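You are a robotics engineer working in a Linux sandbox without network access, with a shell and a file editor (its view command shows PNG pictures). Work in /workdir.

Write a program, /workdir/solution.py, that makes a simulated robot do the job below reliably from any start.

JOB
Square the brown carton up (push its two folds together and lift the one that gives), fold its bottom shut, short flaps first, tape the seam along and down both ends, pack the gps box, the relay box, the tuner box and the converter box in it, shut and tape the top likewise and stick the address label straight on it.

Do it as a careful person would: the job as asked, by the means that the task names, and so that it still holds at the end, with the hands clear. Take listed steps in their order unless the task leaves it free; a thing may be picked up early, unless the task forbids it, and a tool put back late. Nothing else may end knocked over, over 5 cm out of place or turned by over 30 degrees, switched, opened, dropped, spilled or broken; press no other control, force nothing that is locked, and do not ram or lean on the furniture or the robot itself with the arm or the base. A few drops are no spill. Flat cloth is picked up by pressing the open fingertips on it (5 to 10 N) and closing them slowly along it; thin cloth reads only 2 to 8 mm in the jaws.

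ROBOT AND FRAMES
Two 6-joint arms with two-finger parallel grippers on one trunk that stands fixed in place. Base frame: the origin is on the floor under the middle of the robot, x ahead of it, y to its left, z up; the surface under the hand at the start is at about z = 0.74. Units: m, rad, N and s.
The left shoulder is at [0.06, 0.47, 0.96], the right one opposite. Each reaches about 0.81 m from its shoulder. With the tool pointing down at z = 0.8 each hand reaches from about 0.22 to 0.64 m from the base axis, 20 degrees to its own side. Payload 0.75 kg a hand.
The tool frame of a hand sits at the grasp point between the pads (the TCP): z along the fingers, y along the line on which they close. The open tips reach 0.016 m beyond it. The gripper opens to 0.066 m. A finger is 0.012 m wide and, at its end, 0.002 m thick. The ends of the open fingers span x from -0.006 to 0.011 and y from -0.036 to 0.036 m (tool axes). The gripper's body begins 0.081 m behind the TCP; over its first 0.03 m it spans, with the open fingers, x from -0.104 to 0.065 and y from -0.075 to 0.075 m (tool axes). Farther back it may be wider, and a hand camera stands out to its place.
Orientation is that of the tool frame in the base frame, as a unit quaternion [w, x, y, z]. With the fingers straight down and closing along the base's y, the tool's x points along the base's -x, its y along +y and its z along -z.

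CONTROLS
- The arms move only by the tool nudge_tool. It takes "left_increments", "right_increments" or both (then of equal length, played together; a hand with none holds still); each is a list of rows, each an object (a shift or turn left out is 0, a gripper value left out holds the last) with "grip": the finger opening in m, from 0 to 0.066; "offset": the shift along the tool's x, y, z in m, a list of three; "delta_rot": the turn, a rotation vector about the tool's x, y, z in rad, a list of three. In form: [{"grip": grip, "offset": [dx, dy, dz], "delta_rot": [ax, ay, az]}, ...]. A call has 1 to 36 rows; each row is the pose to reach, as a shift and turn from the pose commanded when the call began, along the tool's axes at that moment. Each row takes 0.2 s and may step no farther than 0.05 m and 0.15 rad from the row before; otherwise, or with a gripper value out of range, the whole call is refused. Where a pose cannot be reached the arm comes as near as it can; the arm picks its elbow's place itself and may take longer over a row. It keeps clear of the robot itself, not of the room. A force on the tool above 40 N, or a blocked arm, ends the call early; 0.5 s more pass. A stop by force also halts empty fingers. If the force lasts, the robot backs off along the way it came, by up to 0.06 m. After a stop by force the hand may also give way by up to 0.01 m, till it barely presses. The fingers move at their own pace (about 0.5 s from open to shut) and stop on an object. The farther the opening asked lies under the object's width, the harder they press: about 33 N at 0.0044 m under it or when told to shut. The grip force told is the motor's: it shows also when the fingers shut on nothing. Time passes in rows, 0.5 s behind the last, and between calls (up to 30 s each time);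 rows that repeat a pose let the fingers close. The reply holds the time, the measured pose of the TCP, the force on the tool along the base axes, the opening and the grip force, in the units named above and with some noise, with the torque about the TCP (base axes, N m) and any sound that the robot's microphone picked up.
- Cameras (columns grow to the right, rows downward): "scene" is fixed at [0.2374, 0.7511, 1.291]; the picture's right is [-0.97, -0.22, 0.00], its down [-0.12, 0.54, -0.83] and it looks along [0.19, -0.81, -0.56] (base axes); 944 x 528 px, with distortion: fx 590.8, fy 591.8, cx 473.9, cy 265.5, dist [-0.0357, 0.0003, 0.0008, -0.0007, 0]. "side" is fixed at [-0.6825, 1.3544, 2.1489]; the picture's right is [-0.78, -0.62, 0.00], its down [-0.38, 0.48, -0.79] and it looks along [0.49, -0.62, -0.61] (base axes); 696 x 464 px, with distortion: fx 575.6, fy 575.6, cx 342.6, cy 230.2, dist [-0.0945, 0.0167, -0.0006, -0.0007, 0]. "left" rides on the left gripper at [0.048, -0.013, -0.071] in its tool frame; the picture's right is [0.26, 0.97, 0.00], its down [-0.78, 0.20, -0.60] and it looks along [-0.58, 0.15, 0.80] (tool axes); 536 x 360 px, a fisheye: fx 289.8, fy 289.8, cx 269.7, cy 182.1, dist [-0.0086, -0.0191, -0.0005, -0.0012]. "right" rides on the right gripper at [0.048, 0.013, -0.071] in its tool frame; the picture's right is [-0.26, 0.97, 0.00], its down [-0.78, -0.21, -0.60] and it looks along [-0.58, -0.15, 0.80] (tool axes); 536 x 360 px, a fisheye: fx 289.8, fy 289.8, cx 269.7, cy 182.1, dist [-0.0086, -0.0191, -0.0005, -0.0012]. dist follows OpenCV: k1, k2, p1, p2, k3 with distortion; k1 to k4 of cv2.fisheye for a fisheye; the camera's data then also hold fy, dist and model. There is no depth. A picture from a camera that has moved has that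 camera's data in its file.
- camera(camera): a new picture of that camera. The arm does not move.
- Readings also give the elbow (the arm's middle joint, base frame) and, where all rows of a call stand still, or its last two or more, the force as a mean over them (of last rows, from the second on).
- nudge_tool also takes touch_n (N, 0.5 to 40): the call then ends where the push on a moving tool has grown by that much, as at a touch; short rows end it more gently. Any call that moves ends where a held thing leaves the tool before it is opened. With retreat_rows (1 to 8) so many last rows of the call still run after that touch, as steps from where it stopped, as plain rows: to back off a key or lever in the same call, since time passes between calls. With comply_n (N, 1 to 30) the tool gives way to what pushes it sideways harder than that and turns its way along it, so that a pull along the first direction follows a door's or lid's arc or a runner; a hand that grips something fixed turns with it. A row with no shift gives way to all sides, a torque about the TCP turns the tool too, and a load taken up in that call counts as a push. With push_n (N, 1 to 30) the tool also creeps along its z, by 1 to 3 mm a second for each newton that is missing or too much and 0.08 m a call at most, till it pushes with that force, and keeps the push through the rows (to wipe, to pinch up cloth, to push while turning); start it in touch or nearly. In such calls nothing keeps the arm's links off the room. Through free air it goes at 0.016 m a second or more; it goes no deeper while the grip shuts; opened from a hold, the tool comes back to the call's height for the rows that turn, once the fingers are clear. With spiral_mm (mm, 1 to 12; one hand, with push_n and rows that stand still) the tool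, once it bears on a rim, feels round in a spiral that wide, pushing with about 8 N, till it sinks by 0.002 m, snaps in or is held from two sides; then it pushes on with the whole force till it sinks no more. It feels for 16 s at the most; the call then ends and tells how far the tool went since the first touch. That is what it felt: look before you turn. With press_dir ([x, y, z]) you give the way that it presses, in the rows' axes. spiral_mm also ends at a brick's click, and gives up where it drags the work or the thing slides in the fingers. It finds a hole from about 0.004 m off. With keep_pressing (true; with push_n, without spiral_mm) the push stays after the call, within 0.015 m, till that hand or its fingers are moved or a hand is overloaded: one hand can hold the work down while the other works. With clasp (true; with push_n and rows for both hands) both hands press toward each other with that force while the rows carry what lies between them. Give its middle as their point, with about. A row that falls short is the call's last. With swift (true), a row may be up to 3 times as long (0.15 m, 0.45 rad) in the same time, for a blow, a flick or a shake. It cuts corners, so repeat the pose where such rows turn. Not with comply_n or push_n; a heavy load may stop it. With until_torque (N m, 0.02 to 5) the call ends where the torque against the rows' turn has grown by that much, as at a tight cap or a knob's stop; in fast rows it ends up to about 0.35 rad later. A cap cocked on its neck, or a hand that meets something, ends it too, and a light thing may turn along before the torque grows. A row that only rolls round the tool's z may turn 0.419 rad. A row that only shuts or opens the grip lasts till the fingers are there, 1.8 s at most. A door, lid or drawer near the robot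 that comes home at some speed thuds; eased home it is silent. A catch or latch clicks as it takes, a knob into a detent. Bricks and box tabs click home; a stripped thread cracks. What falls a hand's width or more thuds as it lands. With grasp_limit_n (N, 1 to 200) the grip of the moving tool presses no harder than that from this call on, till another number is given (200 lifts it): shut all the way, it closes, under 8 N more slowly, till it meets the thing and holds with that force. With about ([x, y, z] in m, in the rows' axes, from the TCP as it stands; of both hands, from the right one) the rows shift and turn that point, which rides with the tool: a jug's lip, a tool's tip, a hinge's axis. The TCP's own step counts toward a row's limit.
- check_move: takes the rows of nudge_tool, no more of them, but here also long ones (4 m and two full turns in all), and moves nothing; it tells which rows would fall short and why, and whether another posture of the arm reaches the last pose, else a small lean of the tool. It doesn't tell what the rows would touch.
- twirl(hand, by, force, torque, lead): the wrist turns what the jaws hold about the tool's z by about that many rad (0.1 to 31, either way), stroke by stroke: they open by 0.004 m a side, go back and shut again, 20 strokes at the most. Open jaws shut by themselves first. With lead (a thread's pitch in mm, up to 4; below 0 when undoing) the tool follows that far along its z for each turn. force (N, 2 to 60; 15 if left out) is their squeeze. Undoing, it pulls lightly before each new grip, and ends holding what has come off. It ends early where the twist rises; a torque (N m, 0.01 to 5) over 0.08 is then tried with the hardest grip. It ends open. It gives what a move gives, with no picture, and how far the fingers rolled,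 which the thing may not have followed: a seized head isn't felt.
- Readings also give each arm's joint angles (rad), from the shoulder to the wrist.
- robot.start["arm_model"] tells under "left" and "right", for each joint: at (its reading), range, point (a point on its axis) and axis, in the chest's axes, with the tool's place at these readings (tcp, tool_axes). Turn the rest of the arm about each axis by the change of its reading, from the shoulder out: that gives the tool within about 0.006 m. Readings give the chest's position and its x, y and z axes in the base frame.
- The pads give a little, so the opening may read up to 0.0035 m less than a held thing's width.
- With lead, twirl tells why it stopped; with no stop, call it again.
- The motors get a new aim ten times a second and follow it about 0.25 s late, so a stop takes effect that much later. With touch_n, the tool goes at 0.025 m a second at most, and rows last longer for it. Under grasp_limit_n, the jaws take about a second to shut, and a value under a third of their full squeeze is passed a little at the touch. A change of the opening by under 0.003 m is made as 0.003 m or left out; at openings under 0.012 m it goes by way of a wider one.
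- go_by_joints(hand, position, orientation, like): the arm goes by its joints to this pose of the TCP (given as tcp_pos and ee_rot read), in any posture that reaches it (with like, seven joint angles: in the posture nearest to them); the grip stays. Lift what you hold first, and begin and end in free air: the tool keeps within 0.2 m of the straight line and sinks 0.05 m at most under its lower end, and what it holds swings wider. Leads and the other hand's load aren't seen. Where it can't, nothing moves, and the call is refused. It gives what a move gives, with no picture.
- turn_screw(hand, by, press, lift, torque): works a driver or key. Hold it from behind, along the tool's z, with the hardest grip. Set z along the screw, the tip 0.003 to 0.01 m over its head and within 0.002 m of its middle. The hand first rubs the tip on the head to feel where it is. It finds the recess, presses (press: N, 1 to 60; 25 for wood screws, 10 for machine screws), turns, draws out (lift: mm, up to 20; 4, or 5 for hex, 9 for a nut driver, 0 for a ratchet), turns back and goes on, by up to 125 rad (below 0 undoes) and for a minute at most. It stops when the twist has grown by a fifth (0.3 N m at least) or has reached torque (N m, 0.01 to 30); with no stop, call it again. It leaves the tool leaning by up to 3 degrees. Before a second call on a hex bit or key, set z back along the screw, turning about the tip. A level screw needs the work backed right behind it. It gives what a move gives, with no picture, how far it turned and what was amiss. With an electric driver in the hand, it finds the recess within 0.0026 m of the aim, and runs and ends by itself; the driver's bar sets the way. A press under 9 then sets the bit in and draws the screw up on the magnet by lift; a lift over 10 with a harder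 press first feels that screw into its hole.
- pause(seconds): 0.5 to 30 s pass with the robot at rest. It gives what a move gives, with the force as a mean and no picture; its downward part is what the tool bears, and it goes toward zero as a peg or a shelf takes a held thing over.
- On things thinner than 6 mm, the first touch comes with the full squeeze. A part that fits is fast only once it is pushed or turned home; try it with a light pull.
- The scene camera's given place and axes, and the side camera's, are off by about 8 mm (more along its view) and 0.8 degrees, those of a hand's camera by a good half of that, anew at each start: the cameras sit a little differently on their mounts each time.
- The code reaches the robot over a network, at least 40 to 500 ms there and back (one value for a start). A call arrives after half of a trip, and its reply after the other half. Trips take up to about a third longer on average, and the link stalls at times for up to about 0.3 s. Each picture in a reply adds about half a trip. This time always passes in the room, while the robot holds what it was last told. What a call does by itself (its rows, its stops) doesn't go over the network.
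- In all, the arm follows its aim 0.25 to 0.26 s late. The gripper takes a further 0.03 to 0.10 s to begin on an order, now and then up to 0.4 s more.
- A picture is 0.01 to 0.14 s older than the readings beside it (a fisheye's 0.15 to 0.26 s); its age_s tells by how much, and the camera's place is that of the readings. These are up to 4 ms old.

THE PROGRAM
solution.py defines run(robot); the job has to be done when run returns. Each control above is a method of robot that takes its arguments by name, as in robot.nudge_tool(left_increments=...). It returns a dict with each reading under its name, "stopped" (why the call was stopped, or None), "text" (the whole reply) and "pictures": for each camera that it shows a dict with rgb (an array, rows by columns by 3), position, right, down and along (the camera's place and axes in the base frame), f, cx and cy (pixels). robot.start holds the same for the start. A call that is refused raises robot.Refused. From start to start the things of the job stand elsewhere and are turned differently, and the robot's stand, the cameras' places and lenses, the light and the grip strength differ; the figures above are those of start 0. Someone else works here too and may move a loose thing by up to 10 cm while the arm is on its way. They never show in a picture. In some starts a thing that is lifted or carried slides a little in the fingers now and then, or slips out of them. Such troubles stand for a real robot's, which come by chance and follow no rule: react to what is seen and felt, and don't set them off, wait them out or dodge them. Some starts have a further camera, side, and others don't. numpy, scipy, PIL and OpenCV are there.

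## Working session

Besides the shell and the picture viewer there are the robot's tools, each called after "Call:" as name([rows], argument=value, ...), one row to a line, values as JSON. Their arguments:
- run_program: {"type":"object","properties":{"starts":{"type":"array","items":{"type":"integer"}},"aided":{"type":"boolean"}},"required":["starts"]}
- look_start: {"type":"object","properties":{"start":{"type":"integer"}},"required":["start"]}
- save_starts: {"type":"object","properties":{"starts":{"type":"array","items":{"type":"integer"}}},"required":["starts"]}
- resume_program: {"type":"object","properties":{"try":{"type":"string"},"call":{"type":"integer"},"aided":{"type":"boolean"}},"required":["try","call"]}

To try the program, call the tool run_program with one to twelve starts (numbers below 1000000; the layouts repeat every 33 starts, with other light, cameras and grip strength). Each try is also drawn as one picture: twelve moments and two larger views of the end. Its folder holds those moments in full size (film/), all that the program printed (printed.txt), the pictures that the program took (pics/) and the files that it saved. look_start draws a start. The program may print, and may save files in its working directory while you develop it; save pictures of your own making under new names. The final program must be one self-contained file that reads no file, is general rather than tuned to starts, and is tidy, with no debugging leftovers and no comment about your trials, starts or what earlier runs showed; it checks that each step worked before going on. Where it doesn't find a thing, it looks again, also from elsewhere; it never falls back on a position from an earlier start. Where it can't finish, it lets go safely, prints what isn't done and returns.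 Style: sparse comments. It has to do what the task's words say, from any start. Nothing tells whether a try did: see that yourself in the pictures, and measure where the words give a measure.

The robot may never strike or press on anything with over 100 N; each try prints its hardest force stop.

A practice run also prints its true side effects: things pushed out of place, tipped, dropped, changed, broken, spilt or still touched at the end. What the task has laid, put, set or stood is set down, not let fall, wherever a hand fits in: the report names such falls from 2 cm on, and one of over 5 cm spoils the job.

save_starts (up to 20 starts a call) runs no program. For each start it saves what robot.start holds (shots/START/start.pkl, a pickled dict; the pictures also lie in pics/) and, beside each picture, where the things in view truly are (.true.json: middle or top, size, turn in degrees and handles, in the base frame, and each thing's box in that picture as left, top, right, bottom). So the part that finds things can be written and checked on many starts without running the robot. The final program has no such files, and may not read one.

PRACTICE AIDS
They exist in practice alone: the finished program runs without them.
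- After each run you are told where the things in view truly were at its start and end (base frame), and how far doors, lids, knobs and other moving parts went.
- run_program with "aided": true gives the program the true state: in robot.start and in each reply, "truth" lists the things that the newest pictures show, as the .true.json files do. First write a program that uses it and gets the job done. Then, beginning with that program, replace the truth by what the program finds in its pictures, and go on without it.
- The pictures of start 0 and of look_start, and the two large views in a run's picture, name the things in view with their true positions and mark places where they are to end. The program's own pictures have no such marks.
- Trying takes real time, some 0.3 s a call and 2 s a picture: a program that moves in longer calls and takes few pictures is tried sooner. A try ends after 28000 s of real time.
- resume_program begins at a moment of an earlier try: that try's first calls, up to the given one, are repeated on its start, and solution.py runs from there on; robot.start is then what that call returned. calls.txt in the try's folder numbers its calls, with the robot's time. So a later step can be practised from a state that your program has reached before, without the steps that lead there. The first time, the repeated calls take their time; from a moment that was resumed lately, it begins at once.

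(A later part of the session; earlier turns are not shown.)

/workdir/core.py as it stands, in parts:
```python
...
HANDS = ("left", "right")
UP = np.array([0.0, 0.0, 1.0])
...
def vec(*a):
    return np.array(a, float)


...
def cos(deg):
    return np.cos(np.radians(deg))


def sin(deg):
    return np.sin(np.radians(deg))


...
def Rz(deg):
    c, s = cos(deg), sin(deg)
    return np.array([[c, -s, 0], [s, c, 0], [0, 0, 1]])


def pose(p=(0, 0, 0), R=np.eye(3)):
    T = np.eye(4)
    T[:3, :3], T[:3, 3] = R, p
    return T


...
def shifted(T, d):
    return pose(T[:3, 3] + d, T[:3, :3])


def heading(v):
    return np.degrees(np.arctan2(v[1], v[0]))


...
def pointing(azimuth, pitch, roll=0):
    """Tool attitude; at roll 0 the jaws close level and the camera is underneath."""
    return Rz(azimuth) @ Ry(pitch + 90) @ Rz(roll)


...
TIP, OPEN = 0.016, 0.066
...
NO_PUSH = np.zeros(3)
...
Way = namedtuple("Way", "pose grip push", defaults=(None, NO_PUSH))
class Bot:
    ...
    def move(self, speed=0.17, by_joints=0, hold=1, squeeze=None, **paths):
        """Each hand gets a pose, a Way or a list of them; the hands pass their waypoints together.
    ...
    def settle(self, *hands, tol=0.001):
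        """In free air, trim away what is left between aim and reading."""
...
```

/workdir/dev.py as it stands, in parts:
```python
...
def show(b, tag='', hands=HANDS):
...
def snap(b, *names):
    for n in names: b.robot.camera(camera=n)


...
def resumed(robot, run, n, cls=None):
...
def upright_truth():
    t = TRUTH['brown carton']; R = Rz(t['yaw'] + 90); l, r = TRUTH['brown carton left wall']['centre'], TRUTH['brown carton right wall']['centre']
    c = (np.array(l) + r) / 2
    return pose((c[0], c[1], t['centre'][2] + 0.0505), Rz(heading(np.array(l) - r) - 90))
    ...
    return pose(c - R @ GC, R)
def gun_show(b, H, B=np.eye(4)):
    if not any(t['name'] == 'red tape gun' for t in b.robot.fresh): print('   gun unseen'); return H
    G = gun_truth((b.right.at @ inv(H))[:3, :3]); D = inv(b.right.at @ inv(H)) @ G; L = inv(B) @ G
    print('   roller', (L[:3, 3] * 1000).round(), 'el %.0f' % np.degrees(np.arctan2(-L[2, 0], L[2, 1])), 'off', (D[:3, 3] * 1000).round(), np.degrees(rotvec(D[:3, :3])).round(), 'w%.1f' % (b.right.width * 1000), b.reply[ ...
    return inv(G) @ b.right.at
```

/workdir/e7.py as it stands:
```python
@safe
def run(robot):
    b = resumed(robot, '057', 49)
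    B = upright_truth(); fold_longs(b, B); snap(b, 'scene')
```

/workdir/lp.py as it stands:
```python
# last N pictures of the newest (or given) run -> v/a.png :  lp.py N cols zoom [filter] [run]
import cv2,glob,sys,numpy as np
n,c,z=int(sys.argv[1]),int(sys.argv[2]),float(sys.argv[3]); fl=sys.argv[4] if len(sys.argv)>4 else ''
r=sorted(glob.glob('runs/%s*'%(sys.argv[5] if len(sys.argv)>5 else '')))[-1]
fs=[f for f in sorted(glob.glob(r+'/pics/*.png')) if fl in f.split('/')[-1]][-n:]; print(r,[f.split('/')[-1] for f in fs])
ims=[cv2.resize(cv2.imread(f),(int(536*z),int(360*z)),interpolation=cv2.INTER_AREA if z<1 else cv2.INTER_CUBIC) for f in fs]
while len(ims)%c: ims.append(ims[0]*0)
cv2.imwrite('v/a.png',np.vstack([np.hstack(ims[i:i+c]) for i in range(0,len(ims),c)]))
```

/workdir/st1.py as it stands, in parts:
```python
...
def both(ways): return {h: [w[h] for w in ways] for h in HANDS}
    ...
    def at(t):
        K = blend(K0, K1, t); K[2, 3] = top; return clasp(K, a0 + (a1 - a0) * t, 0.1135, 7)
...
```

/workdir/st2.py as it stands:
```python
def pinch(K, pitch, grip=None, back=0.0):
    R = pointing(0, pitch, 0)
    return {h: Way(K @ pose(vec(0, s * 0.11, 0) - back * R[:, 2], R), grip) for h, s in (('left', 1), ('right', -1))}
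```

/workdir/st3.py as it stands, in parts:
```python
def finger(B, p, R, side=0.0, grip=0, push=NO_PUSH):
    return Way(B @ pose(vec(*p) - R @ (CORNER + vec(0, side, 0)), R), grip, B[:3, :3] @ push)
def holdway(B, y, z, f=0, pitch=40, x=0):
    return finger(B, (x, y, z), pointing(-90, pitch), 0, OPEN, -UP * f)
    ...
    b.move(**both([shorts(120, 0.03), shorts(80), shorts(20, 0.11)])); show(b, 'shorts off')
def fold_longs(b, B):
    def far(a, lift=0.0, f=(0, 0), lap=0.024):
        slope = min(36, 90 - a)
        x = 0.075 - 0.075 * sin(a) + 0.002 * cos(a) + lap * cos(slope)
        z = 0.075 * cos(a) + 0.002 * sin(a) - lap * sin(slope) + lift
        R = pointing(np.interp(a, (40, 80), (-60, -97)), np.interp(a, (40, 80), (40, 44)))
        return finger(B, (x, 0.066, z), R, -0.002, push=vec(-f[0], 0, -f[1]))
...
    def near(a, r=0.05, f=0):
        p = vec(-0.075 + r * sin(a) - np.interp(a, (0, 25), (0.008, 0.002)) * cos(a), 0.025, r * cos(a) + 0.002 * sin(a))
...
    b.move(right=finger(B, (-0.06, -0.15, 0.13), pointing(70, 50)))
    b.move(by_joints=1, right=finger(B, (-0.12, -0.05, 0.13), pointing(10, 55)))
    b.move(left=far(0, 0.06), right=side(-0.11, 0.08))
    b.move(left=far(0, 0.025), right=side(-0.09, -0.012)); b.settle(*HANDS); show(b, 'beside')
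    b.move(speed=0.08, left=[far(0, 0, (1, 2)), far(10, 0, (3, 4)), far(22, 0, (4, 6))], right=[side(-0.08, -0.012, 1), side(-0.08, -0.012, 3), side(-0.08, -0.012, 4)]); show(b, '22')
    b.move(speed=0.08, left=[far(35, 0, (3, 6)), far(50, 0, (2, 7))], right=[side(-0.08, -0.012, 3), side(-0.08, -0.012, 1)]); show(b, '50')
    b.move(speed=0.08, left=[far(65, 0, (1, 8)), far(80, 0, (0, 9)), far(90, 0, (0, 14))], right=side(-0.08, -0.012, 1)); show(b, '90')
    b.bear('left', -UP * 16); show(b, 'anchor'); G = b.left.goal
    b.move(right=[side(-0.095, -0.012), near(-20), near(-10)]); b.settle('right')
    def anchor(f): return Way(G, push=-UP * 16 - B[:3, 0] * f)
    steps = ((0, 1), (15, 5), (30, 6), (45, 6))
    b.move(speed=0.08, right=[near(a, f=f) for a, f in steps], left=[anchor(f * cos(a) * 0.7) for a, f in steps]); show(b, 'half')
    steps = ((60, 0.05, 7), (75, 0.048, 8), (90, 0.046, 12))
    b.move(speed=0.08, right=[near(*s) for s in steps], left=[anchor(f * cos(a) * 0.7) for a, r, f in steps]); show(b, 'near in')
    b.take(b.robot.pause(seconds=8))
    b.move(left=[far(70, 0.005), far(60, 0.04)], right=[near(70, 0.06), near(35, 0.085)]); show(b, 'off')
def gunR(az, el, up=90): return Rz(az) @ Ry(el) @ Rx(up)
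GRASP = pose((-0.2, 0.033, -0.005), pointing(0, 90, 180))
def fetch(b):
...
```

Call:
resume_program(try="057_start34", call=49, aided=true)

```text
start 34: the program ran to its end; ended at 146 s after 18 calls; force stops 0; side effects: none; picture: runs/063_start34/film.png
truly, at the start (base frame, m): brown carton middle [0.462, 0.041, 0.742], turned -86.0 degrees; gps box middle [0.508, 0.296, 0.76], turned 106.0 degrees; brown carton inside top [0.418, 0.038, 0.818], turned -86.0 degrees; relay box middle [0.475, 0.381, 0.757], turned 106.0 degrees; tuner box middle [0.39, 0.26, 0.756], turned 106.0 degrees; converter box middle [0.358, 0.347, 0.762], turned 106.0 degrees; address label middle [0.334, -0.519, 0.815], turned -104.0 degrees; brown carton back bottom flap middle [0.385, -0.115, 0.751], turned to 0.0 degrees (shut 90.0, open 0.0); brown carton front bottom flap middle [0.373, 0.034, 0.742], turned to 0.0 degrees (shut 90.0, open 0.0); brown carton left bottom flap middle [0.375, 0.07, 0.748], turned to 0.0 degrees (shut 90.0, open 0.0); brown carton right bottom flap middle [0.392, -0.15, 0.744], turned to -0.0 degrees (shut 90.0, open 0.0); black order tray middle [0.43, 0.321, 0.747], turned 106.0 degrees; brown carton back wall middle [0.474, -0.108, 0.751], turned to 178.0 degrees (shut 90.0, open 0.0); brown carton left wall middle [0.459, 0.076, 0.748], turned to 2.0 degrees (shut 90.0, open 0.0); brown carton left top flap middle [0.544, 0.083, 0.748], turned to 0.0 degrees (shut 90.0, open 0.0); brown carton back top flap middle [0.562, -0.101, 0.751], turned to 0.0 degrees (shut 90.0, open 0.0)
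truly, at the end (base frame, m): brown carton middle [0.392, -0.011, 0.866], turned -79.0 degrees; gps box middle [0.508, 0.296, 0.76], turned 106.0 degrees; brown carton inside top [0.468, 0.003, 0.911], turned -79.0 degrees; relay box middle [0.475, 0.381, 0.757], turned 106.0 degrees; tuner box middle [0.39, 0.26, 0.756], turned 106.0 degrees; converter box middle [0.358, 0.347, 0.762], turned 106.0 degrees; address label middle [0.334, -0.519, 0.815], turned -104.0 degrees; brown carton front bottom flap middle [0.393, -0.011, 0.955], turned to 1.3 degrees (shut 90.0, open 0.0); brown carton left bottom flap middle [0.453, 0.072, 0.912], turned to 91.4 degrees (shut 90.0, open 0.0); brown carton back bottom flap middle [0.515, 0.006, 0.941], turned to 52.0 degrees (shut 90.0, open 0.0); brown carton left wall middle [0.448, 0.11, 0.866], turned to 87.4 degrees (shut 90.0, open 0.0); brown carton right bottom flap middle [0.484, -0.072, 0.912], turned to 91.1 degrees (shut 90.0, open 0.0); brown carton back wall middle [0.544, 0.011, 0.866], turned to 92.6 degrees (shut 90.0, open 0.0); brown carton right wall middle [0.489, -0.11, 0.866], turned to 87.4 degrees (shut 90.0, open 0.0); brown carton left top flap middle [0.448, 0.11, 0.782], turned to 0.0 degrees (shut 90.0, open 0.0); brown carton front top flap middle [0.392, -0.011, 0.778], turned to -0.9 degrees (shut 90.0, open 0.0)
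truly, parts that move: brown carton back bottom flap turns from 90 (shut) to 0 (open) degrees: 0 at the start, -0.5 to 90.4 on the way, 52 at the end; brown carton front bottom flap turns from 90 (shut) to 0 (open) degrees: 0 at the start, -0.6 to 1.6 on the way, 1.3 at the end; brown carton left bottom flap turns from 90 (shut) to 0 (open) degrees: 0 at the start, 0 to 120.1 on the way, 91.4 at the end; brown carton right bottom flap turns from 90 (shut) to 0 (open) degrees: -0 at the start, -0 to 91.3 on the way, 91.1 at the end; brown carton back wall turns from 90 (shut) to 0 (open) degrees: 178 at the start, 90.1 to 178 on the way, 92.6 at the end; brown carton left wall turns from 90 (shut) to 0 (open) degrees: 2 at the start, 2 to 89.9 on the way, 87.4 at the end; brown carton left top flap turns from 90 (shut) to 0 (open) degrees: 0 at the start, 0 to 0 on the way, 0 at the end; brown carton back top flap turns from 90 (shut) to 0 (open) degrees: 0 at the start, 0 to 2.5 on the way, 1.9 at the end
beside [55 t120] l1,-1,2 F-2,1,1 r0,0,3 F0,2,0 | lbf=91 lw=90 rbf=91 rw=90 [0.332, -0.037, 0.866] y-80.0 t90
22 [56 t122] l1,0,-4 F4,0,10 r-2,0,-1 F-4,-5,1 | kbf=23 lbf=91 lw=87 rbf=91 rw=87 [0.335, -0.03, 0.866] y-80.0 t90
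50 [57 t124] l2,0,6 F2,-2,6 r-2,-1,-1 F-2,-3,0 | kbf=60 lbf=91 lw=87 rbf=91 rw=87 [0.336, -0.03, 0.866] y-79.0 t90
90 [58 t126] l-2,-1,0 F3,-2,19 r-2,-1,-1 F-1,-1,0 | kbf=90 ktf=2 lbf=91 lw=88 rbf=91 [0.336, -0.03, 0.866] y-79.0 t90
anchor [59 t127] l-2,-1,0 F0,0,22 r-2,-1,-1 F-1,-1,0 | kbf=90 ktf=2 lbf=91 lw=88 rbf=91 [0.336, -0.03, 0.866] y-79.0 t90
half [63 t133] l15,1,28 F0,-1,3 r-10,9,1 F-2,-4,0 | kbf=52 ktf=2 fbf=2 lbf=117 lw=87 rbf=91 rw=87 [0.383, -0.017, 0.866] y-78.0 t90
near in [64 t134] l8,-5,29 F0,0,3 r2,9,18 F0,0,1 | kbf=52 lbf=119 lw=87 rbf=91 rw=87 [0.387, -0.014, 0.866] y-78.0 t90
off [66 t146] l1,0,5 F0,1,-2 r0,3,-1 F2,-1,-3 | kbf=52 lbf=91 lw=87 rbf=91 rw=87 [0.392, -0.011, 0.866] y-79.0 t90
```

```bash
cd /workdir; cat > e8.py <<'E'
@safe
def run(robot):
    b = resumed(robot, '063', 59)
    B = pose((0.411, -0.018, 0.9165), Rz(10.5))
    def side(x, z, f=0): return finger(B, (x, 0.06, z), pointing(0, 25), 0, OPEN, vec(f, 0, 0))
    def near(a, r=0.05, f=0, y=0.025):
        p = vec(-0.075 + r * sin(a) - np.interp(a, (0, 25), (0.008, 0.002)) * cos(a), y, r * cos(a) + 0.002 * sin(a))
        return finger(B, p, pointing(0, np.interp(a, (10, 40), (25, 38))), 0, OPEN, vec(cos(a), 0, -sin(a)) * f)
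    b.move(right=[side(-0.095, -0.012), near(-20), near(-10)]); b.settle('right'); show(b, 'beside')
    for a in (0, 8, 16, 24, 32, 40):
        b.move(speed=0.06, right=near(a, f=min(5, a / 3))); show(b, 'a%d' % a)
    snap(b, 'scene', 'right')
E
./mk st1.py st2.py st3.py e8.py; python3 dry.py 063 59 | cut -c1-100 | grep -v lbf
```

```text
(no output)
```

Call:
resume_program(try="063_start34", call=59, aided=true)

```text
start 34: the program ran to its end; ended at 137 s after 11 calls; force stops 0; side effects: pc carton left bottom is still touched; pc carton front bottom is still touched; picture: runs/064_start34/film.png
truly, at the start (base frame, m): brown carton middle [0.462, 0.041, 0.742], turned -86.0 degrees; gps box middle [0.508, 0.296, 0.76], turned 106.0 degrees; brown carton inside top [0.418, 0.038, 0.818], turned -86.0 degrees; relay box middle [0.475, 0.381, 0.757], turned 106.0 degrees; tuner box middle [0.39, 0.26, 0.756], turned 106.0 degrees; converter box middle [0.358, 0.347, 0.762], turned 106.0 degrees; address label middle [0.334, -0.519, 0.815], turned -104.0 degrees; brown carton back bottom flap middle [0.385, -0.115, 0.751], turned to 0.0 degrees (shut 90.0, open 0.0); brown carton front bottom flap middle [0.373, 0.034, 0.742], turned to 0.0 degrees (shut 90.0, open 0.0); brown carton left bottom flap middle [0.375, 0.07, 0.748], turned to 0.0 degrees (shut 90.0, open 0.0); brown carton right bottom flap middle [0.392, -0.15, 0.744], turned to -0.0 degrees (shut 90.0, open 0.0); black order tray middle [0.43, 0.321, 0.747], turned 106.0 degrees; brown carton back wall middle [0.474, -0.108, 0.751], turned to 178.0 degrees (shut 90.0, open 0.0); brown carton left wall middle [0.459, 0.076, 0.748], turned to 2.0 degrees (shut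 90.0, open 0.0); brown carton left top flap middle [0.544, 0.083, 0.748], turned to 0.0 degrees (shut 90.0, open 0.0); brown carton back top flap middle [0.562, -0.101, 0.751], turned to 0.0 degrees (shut 90.0, open 0.0)
truly, at the end (base frame, m): brown carton middle [0.38, -0.012, 0.866], turned -83.0 degrees; gps box middle [0.508, 0.296, 0.76], turned 106.0 degrees; relay box middle [0.475, 0.381, 0.757], turned 106.0 degrees; tuner box middle [0.39, 0.26, 0.756], turned 106.0 degrees; converter box middle [0.358, 0.347, 0.762], turned 106.0 degrees; address label middle [0.334, -0.519, 0.815], turned -104.0 degrees; brown carton front bottom flap middle [0.381, -0.012, 0.955], turned to 1.2 degrees (shut 90.0, open 0.0); brown carton left bottom flap middle [0.446, 0.072, 0.895], turned to 117.8 degrees (shut 90.0, open 0.0); brown carton left wall middle [0.443, 0.105, 0.866], turned to 87.4 degrees (shut 90.0, open 0.0); brown carton back bottom flap middle [0.503, -0.003, 0.94], turned to 52.7 degrees (shut 90.0, open 0.0); brown carton left top flap middle [0.443, 0.105, 0.782], turned to 0.0 degrees (shut 90.0, open 0.0); brown carton right bottom flap middle [0.467, -0.079, 0.913], turned to 90.9 degrees (shut 90.0, open 0.0); brown carton back wall middle [0.533, 0.0, 0.866], turned to 92.6 degrees (shut 90.0, open 0.0); brown carton front top flap middle [0.379, -0.012, 0.778], turned to -1.3 degrees (shut 90.0, open 0.0); brown carton right wall middle [0.47, -0.117, 0.866], turned to 87.4 degrees (shut 90.0, open 0.0); brown carton back top flap middle [0.531, 0.0, 0.778], turned to 3.1 degrees (shut 90.0, open 0.0)
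truly, parts that move: brown carton back bottom flap turns from 90 (shut) to 0 (open) degrees: 0 at the start, -0.5 to 90.4 on the way, 52.7 at the end; brown carton front bottom flap turns from 90 (shut) to 0 (open) degrees: 0 at the start, -0.6 to 5.2 on the way, 1.2 at the end; brown carton left bottom flap turns from 90 (shut) to 0 (open) degrees: 0 at the start, 0 to 118.2 on the way, 117.8 at the end; brown carton right bottom flap turns from 90 (shut) to 0 (open) degrees: -0 at the start, -0 to 91.2 on the way, 90.9 at the end; brown carton back wall turns from 90 (shut) to 0 (open) degrees: 178 at the start, 90.1 to 178 on the way, 92.6 at the end; brown carton left wall turns from 90 (shut) to 0 (open) degrees: 2 at the start, 2 to 89.9 on the way, 87.4 at the end; brown carton left top flap turns from 90 (shut) to 0 (open) degrees: 0 at the start, 0 to 0 on the way, 0 at the end; brown carton back top flap turns from 90 (shut) to 0 (open) degrees: 0 at the start, 0 to 12.7 on the way, 3.1 at the end
beside [62 t131] l-1,0,0 F-1,-1,22 r-1,-1,1 F0,3,-2 | kbf=90 ktf=2 lbf=91 lw=88 rbf=91 rw=88 [0.336, -0.03, 0.866] y-79.0 t90
a0 [63 t132] l-1,0,0 F-1,0,22 r1,2,1 F-1,-4,-1 | kbf=90 ktf=2 lbf=91 lw=88 rbf=91 rw=88 [0.336, -0.03, 0.866] y-79.0 t90
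a8 [64 t133] l-1,0,0 F0,1,21 r-1,3,-4 F-3,-4,0 | kbf=90 ktf=6 fbf=4 lbf=91 lw=88 rbf=91 rw=88 [0.34, -0.03, 0.866] y-79.0 t90
a16 [65 t134] l-1,-1,1 F0,0,19 r-5,6,-3 F-3,-5,0 | kbf=90 ktf=13 fbf=5 ftf=-3 lbf=91 lw=88 rbf=91 rw=88 [0.35, -0.028, 0.866] y-79.0 t91
a24 [66 t135] l4,-7,27 F0,0,2 r-12,10,-1 F-1,-5,0 | kbf=53 ktf=3 lbf=118 lw=87 rbf=91 rw=87 [0.372, -0.013, 0.866] y-86.0 t90
a32 [67 t136] l4,-7,27 F1,-2,2 r-9,9,-1 F-1,-4,0 | kbf=53 ktf=3 lbf=118 lw=87 rbf=91 rw=87 [0.376, -0.012, 0.866] y-85.0 t90
a40 [68 t137] l4,-7,27 F0,0,3 r-8,9,2 F-2,-4,1 | kbf=53 ktf=3 lbf=118 lw=87 rbf=91 rw=87 [0.38, -0.012, 0.866] y-83.0 t90
```

```bash
cd /workdir; cat > e8.py <<'E'
@safe
def run(robot):
    b = resumed(robot, '063', 59)
    B = pose((0.411, -0.018, 0.9165), Rz(10.5)); X, Y = B[:3, 0], B[:3, 1]
    b.move(right=shifted(b.right.goal, -X * 0.05)); G = b.left.goal; p0 = b.left.at[:3, 3]
    for d in (-Y * 0.02, -Y * 0.04, Y * 0, X * 0.012, X * 0.024, X * 0.01, X * 0):
        b.move(speed=0.04, left=Way(shifted(G, d), push=-UP * 16)); show(b, str((B[:3, :3].T @ (b.left.at[:3, 3] - p0) * 1000).round()), ['left'])
E
./mk st1.py st2.py st3.py e8.py; python3 dry.py 063 59 | cut -c1-100 | grep -v lbf
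```

```text
(no output)
```

Call:
resume_program(try="063_start34", call=59, aided=true)

```text
start 34: the program ran to its end; ended at 138 s after 8 calls; force stops 0; side effects: pc carton back bottom is still touched; picture: runs/065_start34/film.png
truly, at the start (base frame, m): brown carton middle [0.462, 0.041, 0.742], turned -86.0 degrees; gps box middle [0.508, 0.296, 0.76], turned 106.0 degrees; brown carton inside top [0.418, 0.038, 0.818], turned -86.0 degrees; relay box middle [0.475, 0.381, 0.757], turned 106.0 degrees; tuner box middle [0.39, 0.26, 0.756], turned 106.0 degrees; converter box middle [0.358, 0.347, 0.762], turned 106.0 degrees; address label middle [0.334, -0.519, 0.815], turned -104.0 degrees; brown carton back bottom flap middle [0.385, -0.115, 0.751], turned to 0.0 degrees (shut 90.0, open 0.0); brown carton front bottom flap middle [0.373, 0.034, 0.742], turned to 0.0 degrees (shut 90.0, open 0.0); brown carton left bottom flap middle [0.375, 0.07, 0.748], turned to 0.0 degrees (shut 90.0, open 0.0); brown carton right bottom flap middle [0.392, -0.15, 0.744], turned to -0.0 degrees (shut 90.0, open 0.0); black order tray middle [0.43, 0.321, 0.747], turned 106.0 degrees; brown carton back wall middle [0.474, -0.108, 0.751], turned to 178.0 degrees (shut 90.0, open 0.0); brown carton left wall middle [0.459, 0.076, 0.748], turned to 2.0 degrees (shut 90.0, open 0.0); brown carton left top flap middle [0.544, 0.083, 0.748], turned to 0.0 degrees (shut 90.0, open 0.0); brown carton back top flap middle [0.562, -0.101, 0.751], turned to 0.0 degrees (shut 90.0, open 0.0)
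truly, at the end (base frame, m): brown carton middle [0.336, -0.03, 0.866], turned -79.0 degrees; gps box middle [0.508, 0.296, 0.76], turned 106.0 degrees; brown carton inside top [0.411, -0.016, 0.911], turned -79.0 degrees; relay box middle [0.475, 0.381, 0.757], turned 106.0 degrees; tuner box middle [0.39, 0.26, 0.756], turned 106.0 degrees; converter box middle [0.358, 0.347, 0.762], turned 106.0 degrees; address label middle [0.334, -0.519, 0.815], turned -104.0 degrees; brown carton left bottom flap middle [0.397, 0.053, 0.912], turned to 91.2 degrees (shut 90.0, open 0.0); brown carton back bottom flap middle [0.45, -0.015, 0.917], turned to 90.4 degrees (shut 90.0, open 0.0); brown carton left wall middle [0.391, 0.091, 0.866], turned to 87.5 degrees (shut 90.0, open 0.0); brown carton front bottom flap middle [0.335, -0.03, 0.955], turned to -0.6 degrees (shut 90.0, open 0.0); brown carton back wall middle [0.488, -0.008, 0.866], turned to 92.5 degrees (shut 90.0, open 0.0); brown carton right bottom flap middle [0.427, -0.092, 0.912], turned to 91.1 degrees (shut 90.0, open 0.0); brown carton left top flap middle [0.391, 0.091, 0.781], turned to 0.0 degrees (shut 90.0, open 0.0); brown carton front top flap middle [0.336, -0.03, 0.778], turned to 1.1 degrees (shut 90.0, open 0.0); brown carton back top flap middle [0.486, -0.009, 0.778], turned to 2.5 degrees (shut 90.0, open 0.0)
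truly, parts that move: brown carton back bottom flap turns from 90 (shut) to 0 (open) degrees: 0 at the start, 0 to 90.4 on the way, 90.4 at the end; brown carton front bottom flap turns from 90 (shut) to 0 (open) degrees: 0 at the start, -0.6 to 0 on the way, -0.6 at the end; brown carton left bottom flap turns from 90 (shut) to 0 (open) degrees: 0 at the start, 0 to 91.2 on the way, 91.2 at the end; brown carton right bottom flap turns from 90 (shut) to 0 (open) degrees: -0 at the start, -0 to 91.1 on the way, 91.1 at the end; brown carton back wall turns from 90 (shut) to 0 (open) degrees: 178 at the start, 92.5 to 178 on the way, 92.5 at the end; brown carton left wall turns from 90 (shut) to 0 (open) degrees: 2 at the start, 2 to 87.5 on the way, 87.5 at the end; brown carton left top flap turns from 90 (shut) to 0 (open) degrees: 0 at the start, 0 to 0 on the way, 0 at the end; brown carton back top flap turns from 90 (shut) to 0 (open) degrees: 0 at the start, 0 to 2.5 on the way, 2.5 at the end
[ -2. -20.   0.] [61 t130] l0,1,-1 F-2,3,18 | kbf=90 ktf=2 lbf=91 lw=88 rbf=91 [0.336, -0.03, 0.866] y-79.0 t90
[  0. -40.   0.] [62 t131] l-1,-1,0 F-4,3,19 | kbf=90 ktf=2 lbf=91 lw=88 rbf=91 rw=88 [0.336, -0.03, 0.866] y-79.0 t90
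[0. 2. 0.] [63 t133] l-1,-2,0 F3,-1,16 | kbf=90 ktf=2 lbf=91 lw=88 rbf=91 [0.336, -0.03, 0.866] y-79.0 t90
[10. -0.  1.] [64 t134] l1,1,-1 F-3,2,19 | kbf=90 ktf=2 lbf=91 lw=88 rbf=91 [0.336, -0.03, 0.866] y-79.0 t90
[22.  0.  1.] [65 t135] l1,0,-1 F-3,2,19 | kbf=90 ktf=2 lbf=91 lw=88 rbf=91 [0.336, -0.03, 0.866] y-79.0 t90
[9. 2. 1.] [66 t136] l1,-1,-1 F2,-1,16 | kbf=90 ktf=2 lbf=91 lw=88 rbf=91 [0.336, -0.03, 0.866] y-79.0 t90
[-1.  1.  0.] [67 t138] l0,-1,0 F3,-2,16 | kbf=90 ktf=2 lbf=91 lw=88 rbf=91 [0.336, -0.03, 0.866] y-79.0 t90
```

```bash
cd /workdir
python3 - <<'E'
s=open('st3.py').read()
a=s.index('def fold_longs'); e=s.index('def gunR')
new='''def fold_longs(b, B):
    def longs(a, lift=0.0, f=0, pitch=24, skew=30):
        slope, lap = min(18, 90 - a), np.interp(a, (0, 70), (0.02, 0.035))
        x = 0.075 - 0.075 * sin(a) + 0.002 * cos(a) + lap * cos(slope)
        z = 0.075 * cos(a) + 0.002 * sin(a) - lap * sin(slope) + lift
        return {h: finger(B @ pose(R=Rz(turn)), (x, -0.055, z), pointing(90 - skew, pitch), 0.002, push=vec(-sin(slope), 0, -cos(slope)) * f) for h, turn in (('left', 180), ('right', 0))}
    b.move(**{h: shifted(w.pose, B[:3, 1] * 0.06 * s) for (h, w), s in zip(longs(0, 0.05).items(), (1, -1))})
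    b.move(**longs(0, 0.015)); b.settle(*HANDS); show(b, 'beside')
    b.move(speed=0.08, **both([longs(0, 0, 2), longs(10, 0, 5), longs(22, 0, 7)])); show(b, '22')
    b.move(speed=0.08, **both([longs(35, 0, 7), longs(50, 0, 6)])); show(b, '50')
    b.move(speed=0.08, **both([longs(65, 0, 6), longs(80, 0, 9), longs(90, 0, 12)])); show(b, '90')
    b.move(speed=0.08, left=[finger(B, (-0.033, 0.06, 0.003), pointing(-90, 35), 0, 0, -UP * 14), finger(B, (-0.033, 0.06, 0.003), pointing(-90, 40, 5), -0.033, OPEN, -UP * 14), holdway(B, 0.06, 0.003, 14), holdway(B, 0.06, 0.003, 22)]); show(b, 'both')
    b.move(right=[longs(90, 0.02)['right'], shifted(longs(90, 0.06)['right'].pose, -B[:3, 1] * 0.08)]); show(b, 'off')
'''
open('st3.py','w').write(s[:a]+new+s[e:])
E
./mk st1.py st2.py st3.py e7.py; python3 dry.py 057 49 | cut -c1-100
```

```text
beside [52 t4] l0,0,0 F0,0,0 r0,0,1 F0,0,0 | lbf=91 lw=90 rbf=91 rw=90 [0.332, -0.037, 0.866] y-80.0
22 [53 t6] l-6,-7,11 F0,0,0 r10,-1,11 F0,0,0 | lbf=91 lw=90 rbf=91 rw=90 [0.332, -0.037, 0.866] y-80
50 [54 t7] l-5,-7,9 F0,0,0 r10,0,9 F0,0,0 | lbf=91 lw=90 rbf=91 rw=90 [0.332, -0.037, 0.866] y-80.0 
90 [55 t9] l4,-6,20 F0,0,0 r11,6,28 F0,0,0 | lbf=91 lw=90 rbf=91 rw=90 [0.332, -0.037, 0.866] y-80.0
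both [56 t13] l13,-14,44 F0,0,0 r11,6,28 F0,0,0 | lbf=91 lw=90 rbf=91 rw=90 [0.332, -0.037, 0.866] y
off [57 t15] l13,-14,44 F0,0,0 r4,2,-3 F0,0,0 | lbf=91 lw=90 rbf=91 rw=90 [0.332, -0.037, 0.866] y-8
```

```bash
cd /workdir; sed -i 's/(x, -0.055, z), pointing(90 - skew/(x, -0.06, z), pointing(90 - skew/' st3.py; ./mk st1.py st2.py st3.py e7.py
```

```text
(no output)
```

Call:
resume_program(try="057_start34", call=49, aided=true)

```text
start 34: the program ran to its end; ended at 125 s after 10 calls; force stops 0; side effects: pc carton back bottom is still touched; pc carton front bottom is still touched; picture: runs/066_start34/film.png
truly, at the start (base frame, m): brown carton middle [0.462, 0.041, 0.742], turned -86.0 degrees; gps box middle [0.508, 0.296, 0.76], turned 106.0 degrees; brown carton inside top [0.418, 0.038, 0.818], turned -86.0 degrees; relay box middle [0.475, 0.381, 0.757], turned 106.0 degrees; tuner box middle [0.39, 0.26, 0.756], turned 106.0 degrees; converter box middle [0.358, 0.347, 0.762], turned 106.0 degrees; address label middle [0.334, -0.519, 0.815], turned -104.0 degrees; brown carton back bottom flap middle [0.385, -0.115, 0.751], turned to 0.0 degrees (shut 90.0, open 0.0); brown carton front bottom flap middle [0.373, 0.034, 0.742], turned to 0.0 degrees (shut 90.0, open 0.0); brown carton left bottom flap middle [0.375, 0.07, 0.748], turned to 0.0 degrees (shut 90.0, open 0.0); brown carton right bottom flap middle [0.392, -0.15, 0.744], turned to -0.0 degrees (shut 90.0, open 0.0); black order tray middle [0.43, 0.321, 0.747], turned 106.0 degrees; brown carton back wall middle [0.474, -0.108, 0.751], turned to 178.0 degrees (shut 90.0, open 0.0); brown carton left wall middle [0.459, 0.076, 0.748], turned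 to 2.0 degrees (shut 90.0, open 0.0); brown carton left top flap middle [0.544, 0.083, 0.748], turned to 0.0 degrees (shut 90.0, open 0.0); brown carton back top flap middle [0.562, -0.101, 0.751], turned to 0.0 degrees (shut 90.0, open 0.0)
truly, at the end (base frame, m): brown carton middle [0.339, -0.033, 0.866], turned -76.0 degrees; gps box middle [0.508, 0.296, 0.76], turned 106.0 degrees; brown carton inside top [0.414, -0.014, 0.911], turned -76.0 degrees; relay box middle [0.475, 0.381, 0.757], turned 106.0 degrees; tuner box middle [0.39, 0.26, 0.756], turned 106.0 degrees; converter box middle [0.358, 0.347, 0.762], turned 106.0 degrees; address label middle [0.334, -0.519, 0.815], turned -104.0 degrees; brown carton left bottom flap middle [0.395, 0.054, 0.912], turned to 91.2 degrees (shut 90.0, open 0.0); brown carton front bottom flap middle [0.376, -0.024, 0.917], turned to 90.3 degrees (shut 90.0, open 0.0); brown carton left wall middle [0.387, 0.091, 0.866], turned to 87.4 degrees (shut 90.0, open 0.0); brown carton back bottom flap middle [0.453, -0.011, 0.917], turned to 90.4 degrees (shut 90.0, open 0.0); brown carton right bottom flap middle [0.434, -0.089, 0.912], turned to 91.6 degrees (shut 90.0, open 0.0); brown carton back wall middle [0.49, -0.002, 0.866], turned to 92.6 degrees (shut 90.0, open 0.0); brown carton right wall middle [0.442, -0.126, 0.866], turned to 87.4 degrees (shut 90.0, open 0.0); brown carton left top flap middle [0.387, 0.091, 0.781], turned to 0.0 degrees (shut 90.0, open 0.0); brown carton front top flap middle [0.34, -0.033, 0.778], turned to 1.4 degrees (shut 90.0, open 0.0)
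truly, parts that move: brown carton back bottom flap turns from 90 (shut) to 0 (open) degrees: 0 at the start, -0.5 to 90.4 on the way, 90.4 at the end; brown carton front bottom flap turns from 90 (shut) to 0 (open) degrees: 0 at the start, -0.6 to 90.3 on the way, 90.3 at the end; brown carton left bottom flap turns from 90 (shut) to 0 (open) degrees: 0 at the start, 0 to 91.3 on the way, 91.2 at the end; brown carton right bottom flap turns from 90 (shut) to 0 (open) degrees: -0 at the start, -0 to 91.6 on the way, 91.6 at the end; brown carton back wall turns from 90 (shut) to 0 (open) degrees: 178 at the start, 90.1 to 178 on the way, 92.6 at the end; brown carton left wall turns from 90 (shut) to 0 (open) degrees: 2 at the start, 2 to 89.9 on the way, 87.4 at the end; brown carton left top flap turns from 90 (shut) to 0 (open) degrees: 0 at the start, 0 to 0 on the way, 0 at the end; brown carton back top flap turns from 90 (shut) to 0 (open) degrees: 0 at the start, 0 to 0.9 on the way, 0.9 at the end
beside [53 t114] l-1,1,0 F-2,2,0 r-1,0,2 F-1,0,0 | lbf=91 lw=90 rbf=91 rw=90 [0.332, -0.037, 0.866] y-80.0 t90
22 [54 t116] l-4,-1,-5 F-5,3,12 r-1,2,-6 F6,4,8 | kbf=15 fbf=19 ftf=2 lbf=91 lw=90 rbf=91 rw=90 [0.331, -0.037, 0.866] y-80.0 t90
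50 [55 t117] l-14,-6,-6 F0,-1,9 r-1,2,-15 F-1,-2,14 | kbf=37 fbf=50 lbf=91 lw=88 rbf=91 rw=88 [0.332, -0.034, 0.866] y-79.0 t90
90 [56 t119] l-5,-2,-1 F-1,1,13 r1,1,1 F0,1,14 | kbf=90 fbf=90 lbf=91 lw=87 rbf=91 rw=87 [0.339, -0.033, 0.866] y-76.0 t90
both [57 t122] l1,-2,0 F-3,2,26 r1,2,2 F0,1,14 | kbf=90 fbf=90 lbf=91 lw=87 rbf=91 rw=87 [0.339, -0.033, 0.866] y-76.0 t90
off [58 t125] l1,-2,1 F-2,2,25 r-1,3,0 F4,2,-2 | kbf=90 fbf=90 lbf=91 lw=87 rbf=92 rw=87 [0.339, -0.033, 0.866] y-76.0 t90
```

```bash
cd /workdir
cat > e8.py <<'E'
@safe
def run(robot):
    b = resumed(robot, '066', 58)
    B = upright_truth(); print(B[:3, 3], heading(B[:3, 0]))
    fetch(b)
    def G(y, z, el, f=NO_PUSH): return Way(B @ pose((0, y, z), gunR(-90, el)) @ b.H, push=B[:3, :3] @ f)
    b.move(right=G(-0.16, -0.03, 100)); b.settle('right'); show(b, 'near wall'); b.H = gun_show(b, b.H, B); snap(b, 'scene')
    b.move(right=G(-0.135, -0.05, 105)); b.settle('right'); show(b, 'at wall'); b.H = gun_show(b, b.H, B)
    b.move(speed=0.04, right=G(-0.124, -0.05, 105, vec(0, 4, 0))); show(b, 'on wall'); gun_show(b, b.H, B)
    b.move(speed=0.04, right=G(-0.124, -0.005, 100, vec(0, 4, 0))); show(b, 'up wall'); gun_show(b, b.H, B); snap(b, 'right', 'left')
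E
./mk st1.py st2.py st3.py e8.py; python3 dry.py 066 58 | cut -c1-100
```

```text
[ 0.4145 -0.0175  0.9165] 14.222469614465524
jumped [60 t4] l1,-2,1 F0,0,0 r-2,1,1 F0,0,0 | kbf=90 fbf=90 lbf=91 lw=87 rbf=92 rw=87 [0.339, -0.03
over gun [63 t8] l1,-2,1 F0,0,0 r0,0,0 F0,0,0 | kbf=90 fbf=90 lbf=91 lw=87 rbf=92 rw=87 [0.339, -0.0
at gun [64 t10] l1,-2,1 F0,0,0 r-1,0,0 F0,0,0 | kbf=90 fbf=90 lbf=91 lw=87 rbf=92 rw=87 [0.339, -0.0
gripped [65 t12] l1,-2,1 F0,0,0 r-1,0,0 F0,0,0 | kbf=90 fbf=90 lbf=91 lw=87 rbf=92 rw=87 [0.339, -0.
   roller [ 570. -361.  769.] el 4 off [-1.  0.  4.] [-8.  0. -0.] w0.0 [-0.04, 0.01, -0.03]
   roller [ 570. -361.  769.] el 20 off [-3. -3. -4.] [-45. -25.  16.] w0.0 [-0.04, 0.01, -0.03]
   roller [ 570. -361.  769.] el 13 off [-11.   7.   0.] [-93. -25.  62.] w0.0 [-0.04, 0.01, -0.03]
gun up [68 t20] l1,-2,1 F0,0,0 r-1,2,-13 F0,0,0 | kbf=90 fbf=90 lbf=91 lw=87 rbf=92 rw=87 [0.339, -0
   roller [ 570. -361.  769.] el 16 off [106.  43. -55.] [-104.  -39.  101.] w0.0 [-0.04, 0.01, -0.0
near wall [70 t29] l1,-2,1 F0,0,0 r0,0,-1 F0,0,0 | kbf=90 fbf=90 lbf=91 lw=87 rbf=92 rw=87 [0.339, -
   roller [  66. -371. -148.] el 12 off [ 80. 229. -66.] [-121.  -29.  124.] w0.0 [-0.04, 0.01, -0.0
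['375,run', '518,run', '256,move', '256,<genexpr>', '272,rows_needed', '268,<lambda>', '170,need'] <
```

```bash
cd /workdir; sed -i "s/^def gun_show(b, H, B=np.eye(4)):/&\n    if 'Fake' in str(b.robot.r): return H/" dev.py; ./mk st1.py st2.py st3.py e8.py; python3 dry.py 066 58 | cut -c1-100 | grep -v kbf
```

```text
[ 0.4145 -0.0175  0.9165] 14.222469614465524
```

Call:
resume_program(try="066_start34", call=58, aided=true)

```text
start 34: the program ran to its end; ended at 159 s after 20 calls; force stops 0; side effects: pc carton back bottom is still touched; pc carton front bottom is still touched; pc gun is still touched; picture: runs/067_start34/film.png
truly, at the start (base frame, m): brown carton middle [0.462, 0.041, 0.742], turned -86.0 degrees; gps box middle [0.508, 0.296, 0.76], turned 106.0 degrees; brown carton inside top [0.418, 0.038, 0.818], turned -86.0 degrees; relay box middle [0.475, 0.381, 0.757], turned 106.0 degrees; tuner box middle [0.39, 0.26, 0.756], turned 106.0 degrees; converter box middle [0.358, 0.347, 0.762], turned 106.0 degrees; address label middle [0.334, -0.519, 0.815], turned -104.0 degrees; brown carton back bottom flap middle [0.385, -0.115, 0.751], turned to 0.0 degrees (shut 90.0, open 0.0); brown carton front bottom flap middle [0.373, 0.034, 0.742], turned to 0.0 degrees (shut 90.0, open 0.0); brown carton left bottom flap middle [0.375, 0.07, 0.748], turned to 0.0 degrees (shut 90.0, open 0.0); brown carton right bottom flap middle [0.392, -0.15, 0.744], turned to -0.0 degrees (shut 90.0, open 0.0); black order tray middle [0.43, 0.321, 0.747], turned 106.0 degrees; brown carton back wall middle [0.474, -0.108, 0.751], turned to 178.0 degrees (shut 90.0, open 0.0); brown carton left wall middle [0.459, 0.076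, 0.748], turned to 2.0 degrees (shut 90.0, open 0.0); brown carton left top flap middle [0.544, 0.083, 0.748], turned to 0.0 degrees (shut 90.0, open 0.0); brown carton back top flap middle [0.562, -0.101, 0.751], turned to 0.0 degrees (shut 90.0, open 0.0)
truly, at the end (base frame, m): brown carton middle [0.339, -0.033, 0.866], turned -76.0 degrees; gps box middle [0.508, 0.296, 0.76], turned 106.0 degrees; brown carton inside top [0.414, -0.014, 0.911], turned -76.0 degrees; relay box middle [0.475, 0.381, 0.757], turned 106.0 degrees; tuner box middle [0.39, 0.26, 0.756], turned 106.0 degrees; converter box middle [0.358, 0.347, 0.762], turned 106.0 degrees; address label middle [0.334, -0.519, 0.815], turned -104.0 degrees; brown carton left bottom flap middle [0.395, 0.054, 0.912], turned to 91.2 degrees (shut 90.0, open 0.0); brown carton front bottom flap middle [0.376, -0.024, 0.917], turned to 90.3 degrees (shut 90.0, open 0.0); brown carton back bottom flap middle [0.453, -0.011, 0.917], turned to 90.4 degrees (shut 90.0, open 0.0); brown carton left wall middle [0.387, 0.091, 0.866], turned to 87.4 degrees (shut 90.0, open 0.0); red tape gun middle [0.461, -0.204, 1.037], turned 92.0 degrees; brown carton back wall middle [0.49, -0.002, 0.866], turned to 92.6 degrees (shut 90.0, open 0.0); brown carton right bottom flap middle [0.434, -0.089, 0.912], turned to 91.6 degrees (shut 90.0, open 0.0); brown carton left top flap middle [0.387, 0.091, 0.781], turned to 0.0 degrees (shut 90.0, open 0.0); brown carton front top flap middle [0.34, -0.033, 0.778], turned to 1.4 degrees (shut 90.0, open 0.0)
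truly, parts that move: brown carton back bottom flap turns from 90 (shut) to 0 (open) degrees: 0 at the start, -0.5 to 90.4 on the way, 90.4 at the end; brown carton front bottom flap turns from 90 (shut) to 0 (open) degrees: 0 at the start, -0.6 to 90.3 on the way, 90.3 at the end; brown carton left bottom flap turns from 90 (shut) to 0 (open) degrees: 0 at the start, 0 to 91.3 on the way, 91.2 at the end; brown carton right bottom flap turns from 90 (shut) to 0 (open) degrees: -0 at the start, -0 to 91.6 on the way, 91.6 at the end; brown carton back wall turns from 90 (shut) to 0 (open) degrees: 178 at the start, 90.1 to 178 on the way, 92.6 at the end; brown carton left wall turns from 90 (shut) to 0 (open) degrees: 2 at the start, 2 to 89.9 on the way, 87.4 at the end; brown carton left top flap turns from 90 (shut) to 0 (open) degrees: 0 at the start, 0 to 0 on the way, 0 at the end; brown carton back top flap turns from 90 (shut) to 0 (open) degrees: 0 at the start, 0 to 1.8 on the way, 1.8 at the end
[ 0.4145 -0.0175  0.9165] 14.222469614465524
jumped [60 t132] l1,-1,1 F-1,0,26 r-1,-1,-2 F-2,-1,-1 | kbf=90 ktf=2 fbf=90 lbf=91 lw=87 rbf=92 [0.339, -0.033, 0.866] y-76.0 t90
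over gun [63 t136] l1,-1,1 F0,1,27 r0,-1,0 F0,0,0 | kbf=90 fbf=90 lbf=91 lw=87 rbf=92 [0.339, -0.033, 0.866] y-76.0 t90
at gun [64 t137] l1,-1,1 F-1,0,26 r1,1,0 F-1,0,2 | kbf=90 fbf=90 lbf=91 lw=87 rbf=92 [0.339, -0.033, 0.866] y-76.0 t90
gripped [65 t139] l1,-1,1 F-1,0,26 r0,1,0 F0,-1,3 | kbf=90 fbf=90 lbf=91 lw=87 rbf=92 [0.339, -0.033, 0.866] y-76.0 t90
   roller [ 570. -361.  768.] el 10 off [-0.  3.  3.] [-7.  0.  0.] w22.2 [-0.25, -0.25, -0.1]
   roller [ 569. -361.  763.] el 44 off [ 1.  4. -4.] [-6.  2.  1.] w21.9 [-0.24, 0.0, -0.1]
   roller [ 577. -359.  753.] el 53 off [ 1.  2. -4.] [-6.  2.  1.] w21.9 [0.04, -0.25, 0.07]
gun up [68 t147] l1,-1,1 F-1,0,27 r1,0,9 F1,0,-7 | kbf=90 fbf=90 lbf=91 lw=87 rbf=92 [0.339, -0.033, 0.866] y-76.0 t90
   roller [ 492. -352.  850.] el 91 off [  2.  -0. -12.] [-0.  3. -0.] w21.9 [0.1, -0.03, 0.12]
near wall [71 t152] l1,-1,1 F-1,0,27 r-1,-1,0 F-1,-1,-4 | kbf=90 fbf=90 lbf=91 lw=87 rbf=92 [0.339, -0.033, 0.866] y-76.0 t90
   roller [ -15. -163.  -30.] el 99 off [-1.  4. 16.] [-12.  -2.   1.] w21.9 [0.07, -0.01, -0.03]
at wall [74 t155] l0,-2,1 F-1,0,27 r0,0,0 F-2,-2,-4 | kbf=90 fbf=90 lbf=91 lw=87 rbf=92 [0.339, -0.033, 0.866] y-76.0 t90
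   roller [  15. -133.  -49.] el 106 off [ -1.  -1. -16.] [11.  2. -1.] w21.9 [0.01, 0.0, -0.02]
on wall [75 t156] l0,-2,1 F0,1,26 r4,-7,3 F4,2,-6 | kbf=90 fbf=90 lbf=91 lw=87 rbf=92 [0.339, -0.033, 0.866] y-76.0 t90
   roller [  16. -130.  -59.] el 101 off [  1.   6. -20.] [11.  4.  1.] w21.9 [-0.27, -0.19, -0.11]
up wall [76 t158] l0,-2,1 F0,0,27 r4,-8,4 F1,-1,-7 | kbf=90 fbf=90 lbf=91 lw=87 rbf=92 [0.339, -0.033, 0.866] y-76.0 t90
   roller [  12. -128.  -14.] el 96 off [  2.   5. -17.] [8. 3. 1.] w21.9 [-0.32, -0.2, -0.09]
```

```bash
cd /workdir; python3 lp.py 3 2 1.25; ls runs/067_start34/pics
```

```text
runs/067_start34 ['100_scene.png', '105_right.png', '106_left.png']
100_scene.json
100_scene.png
105_right.json
105_right.png
106_left.json
106_left.png
```

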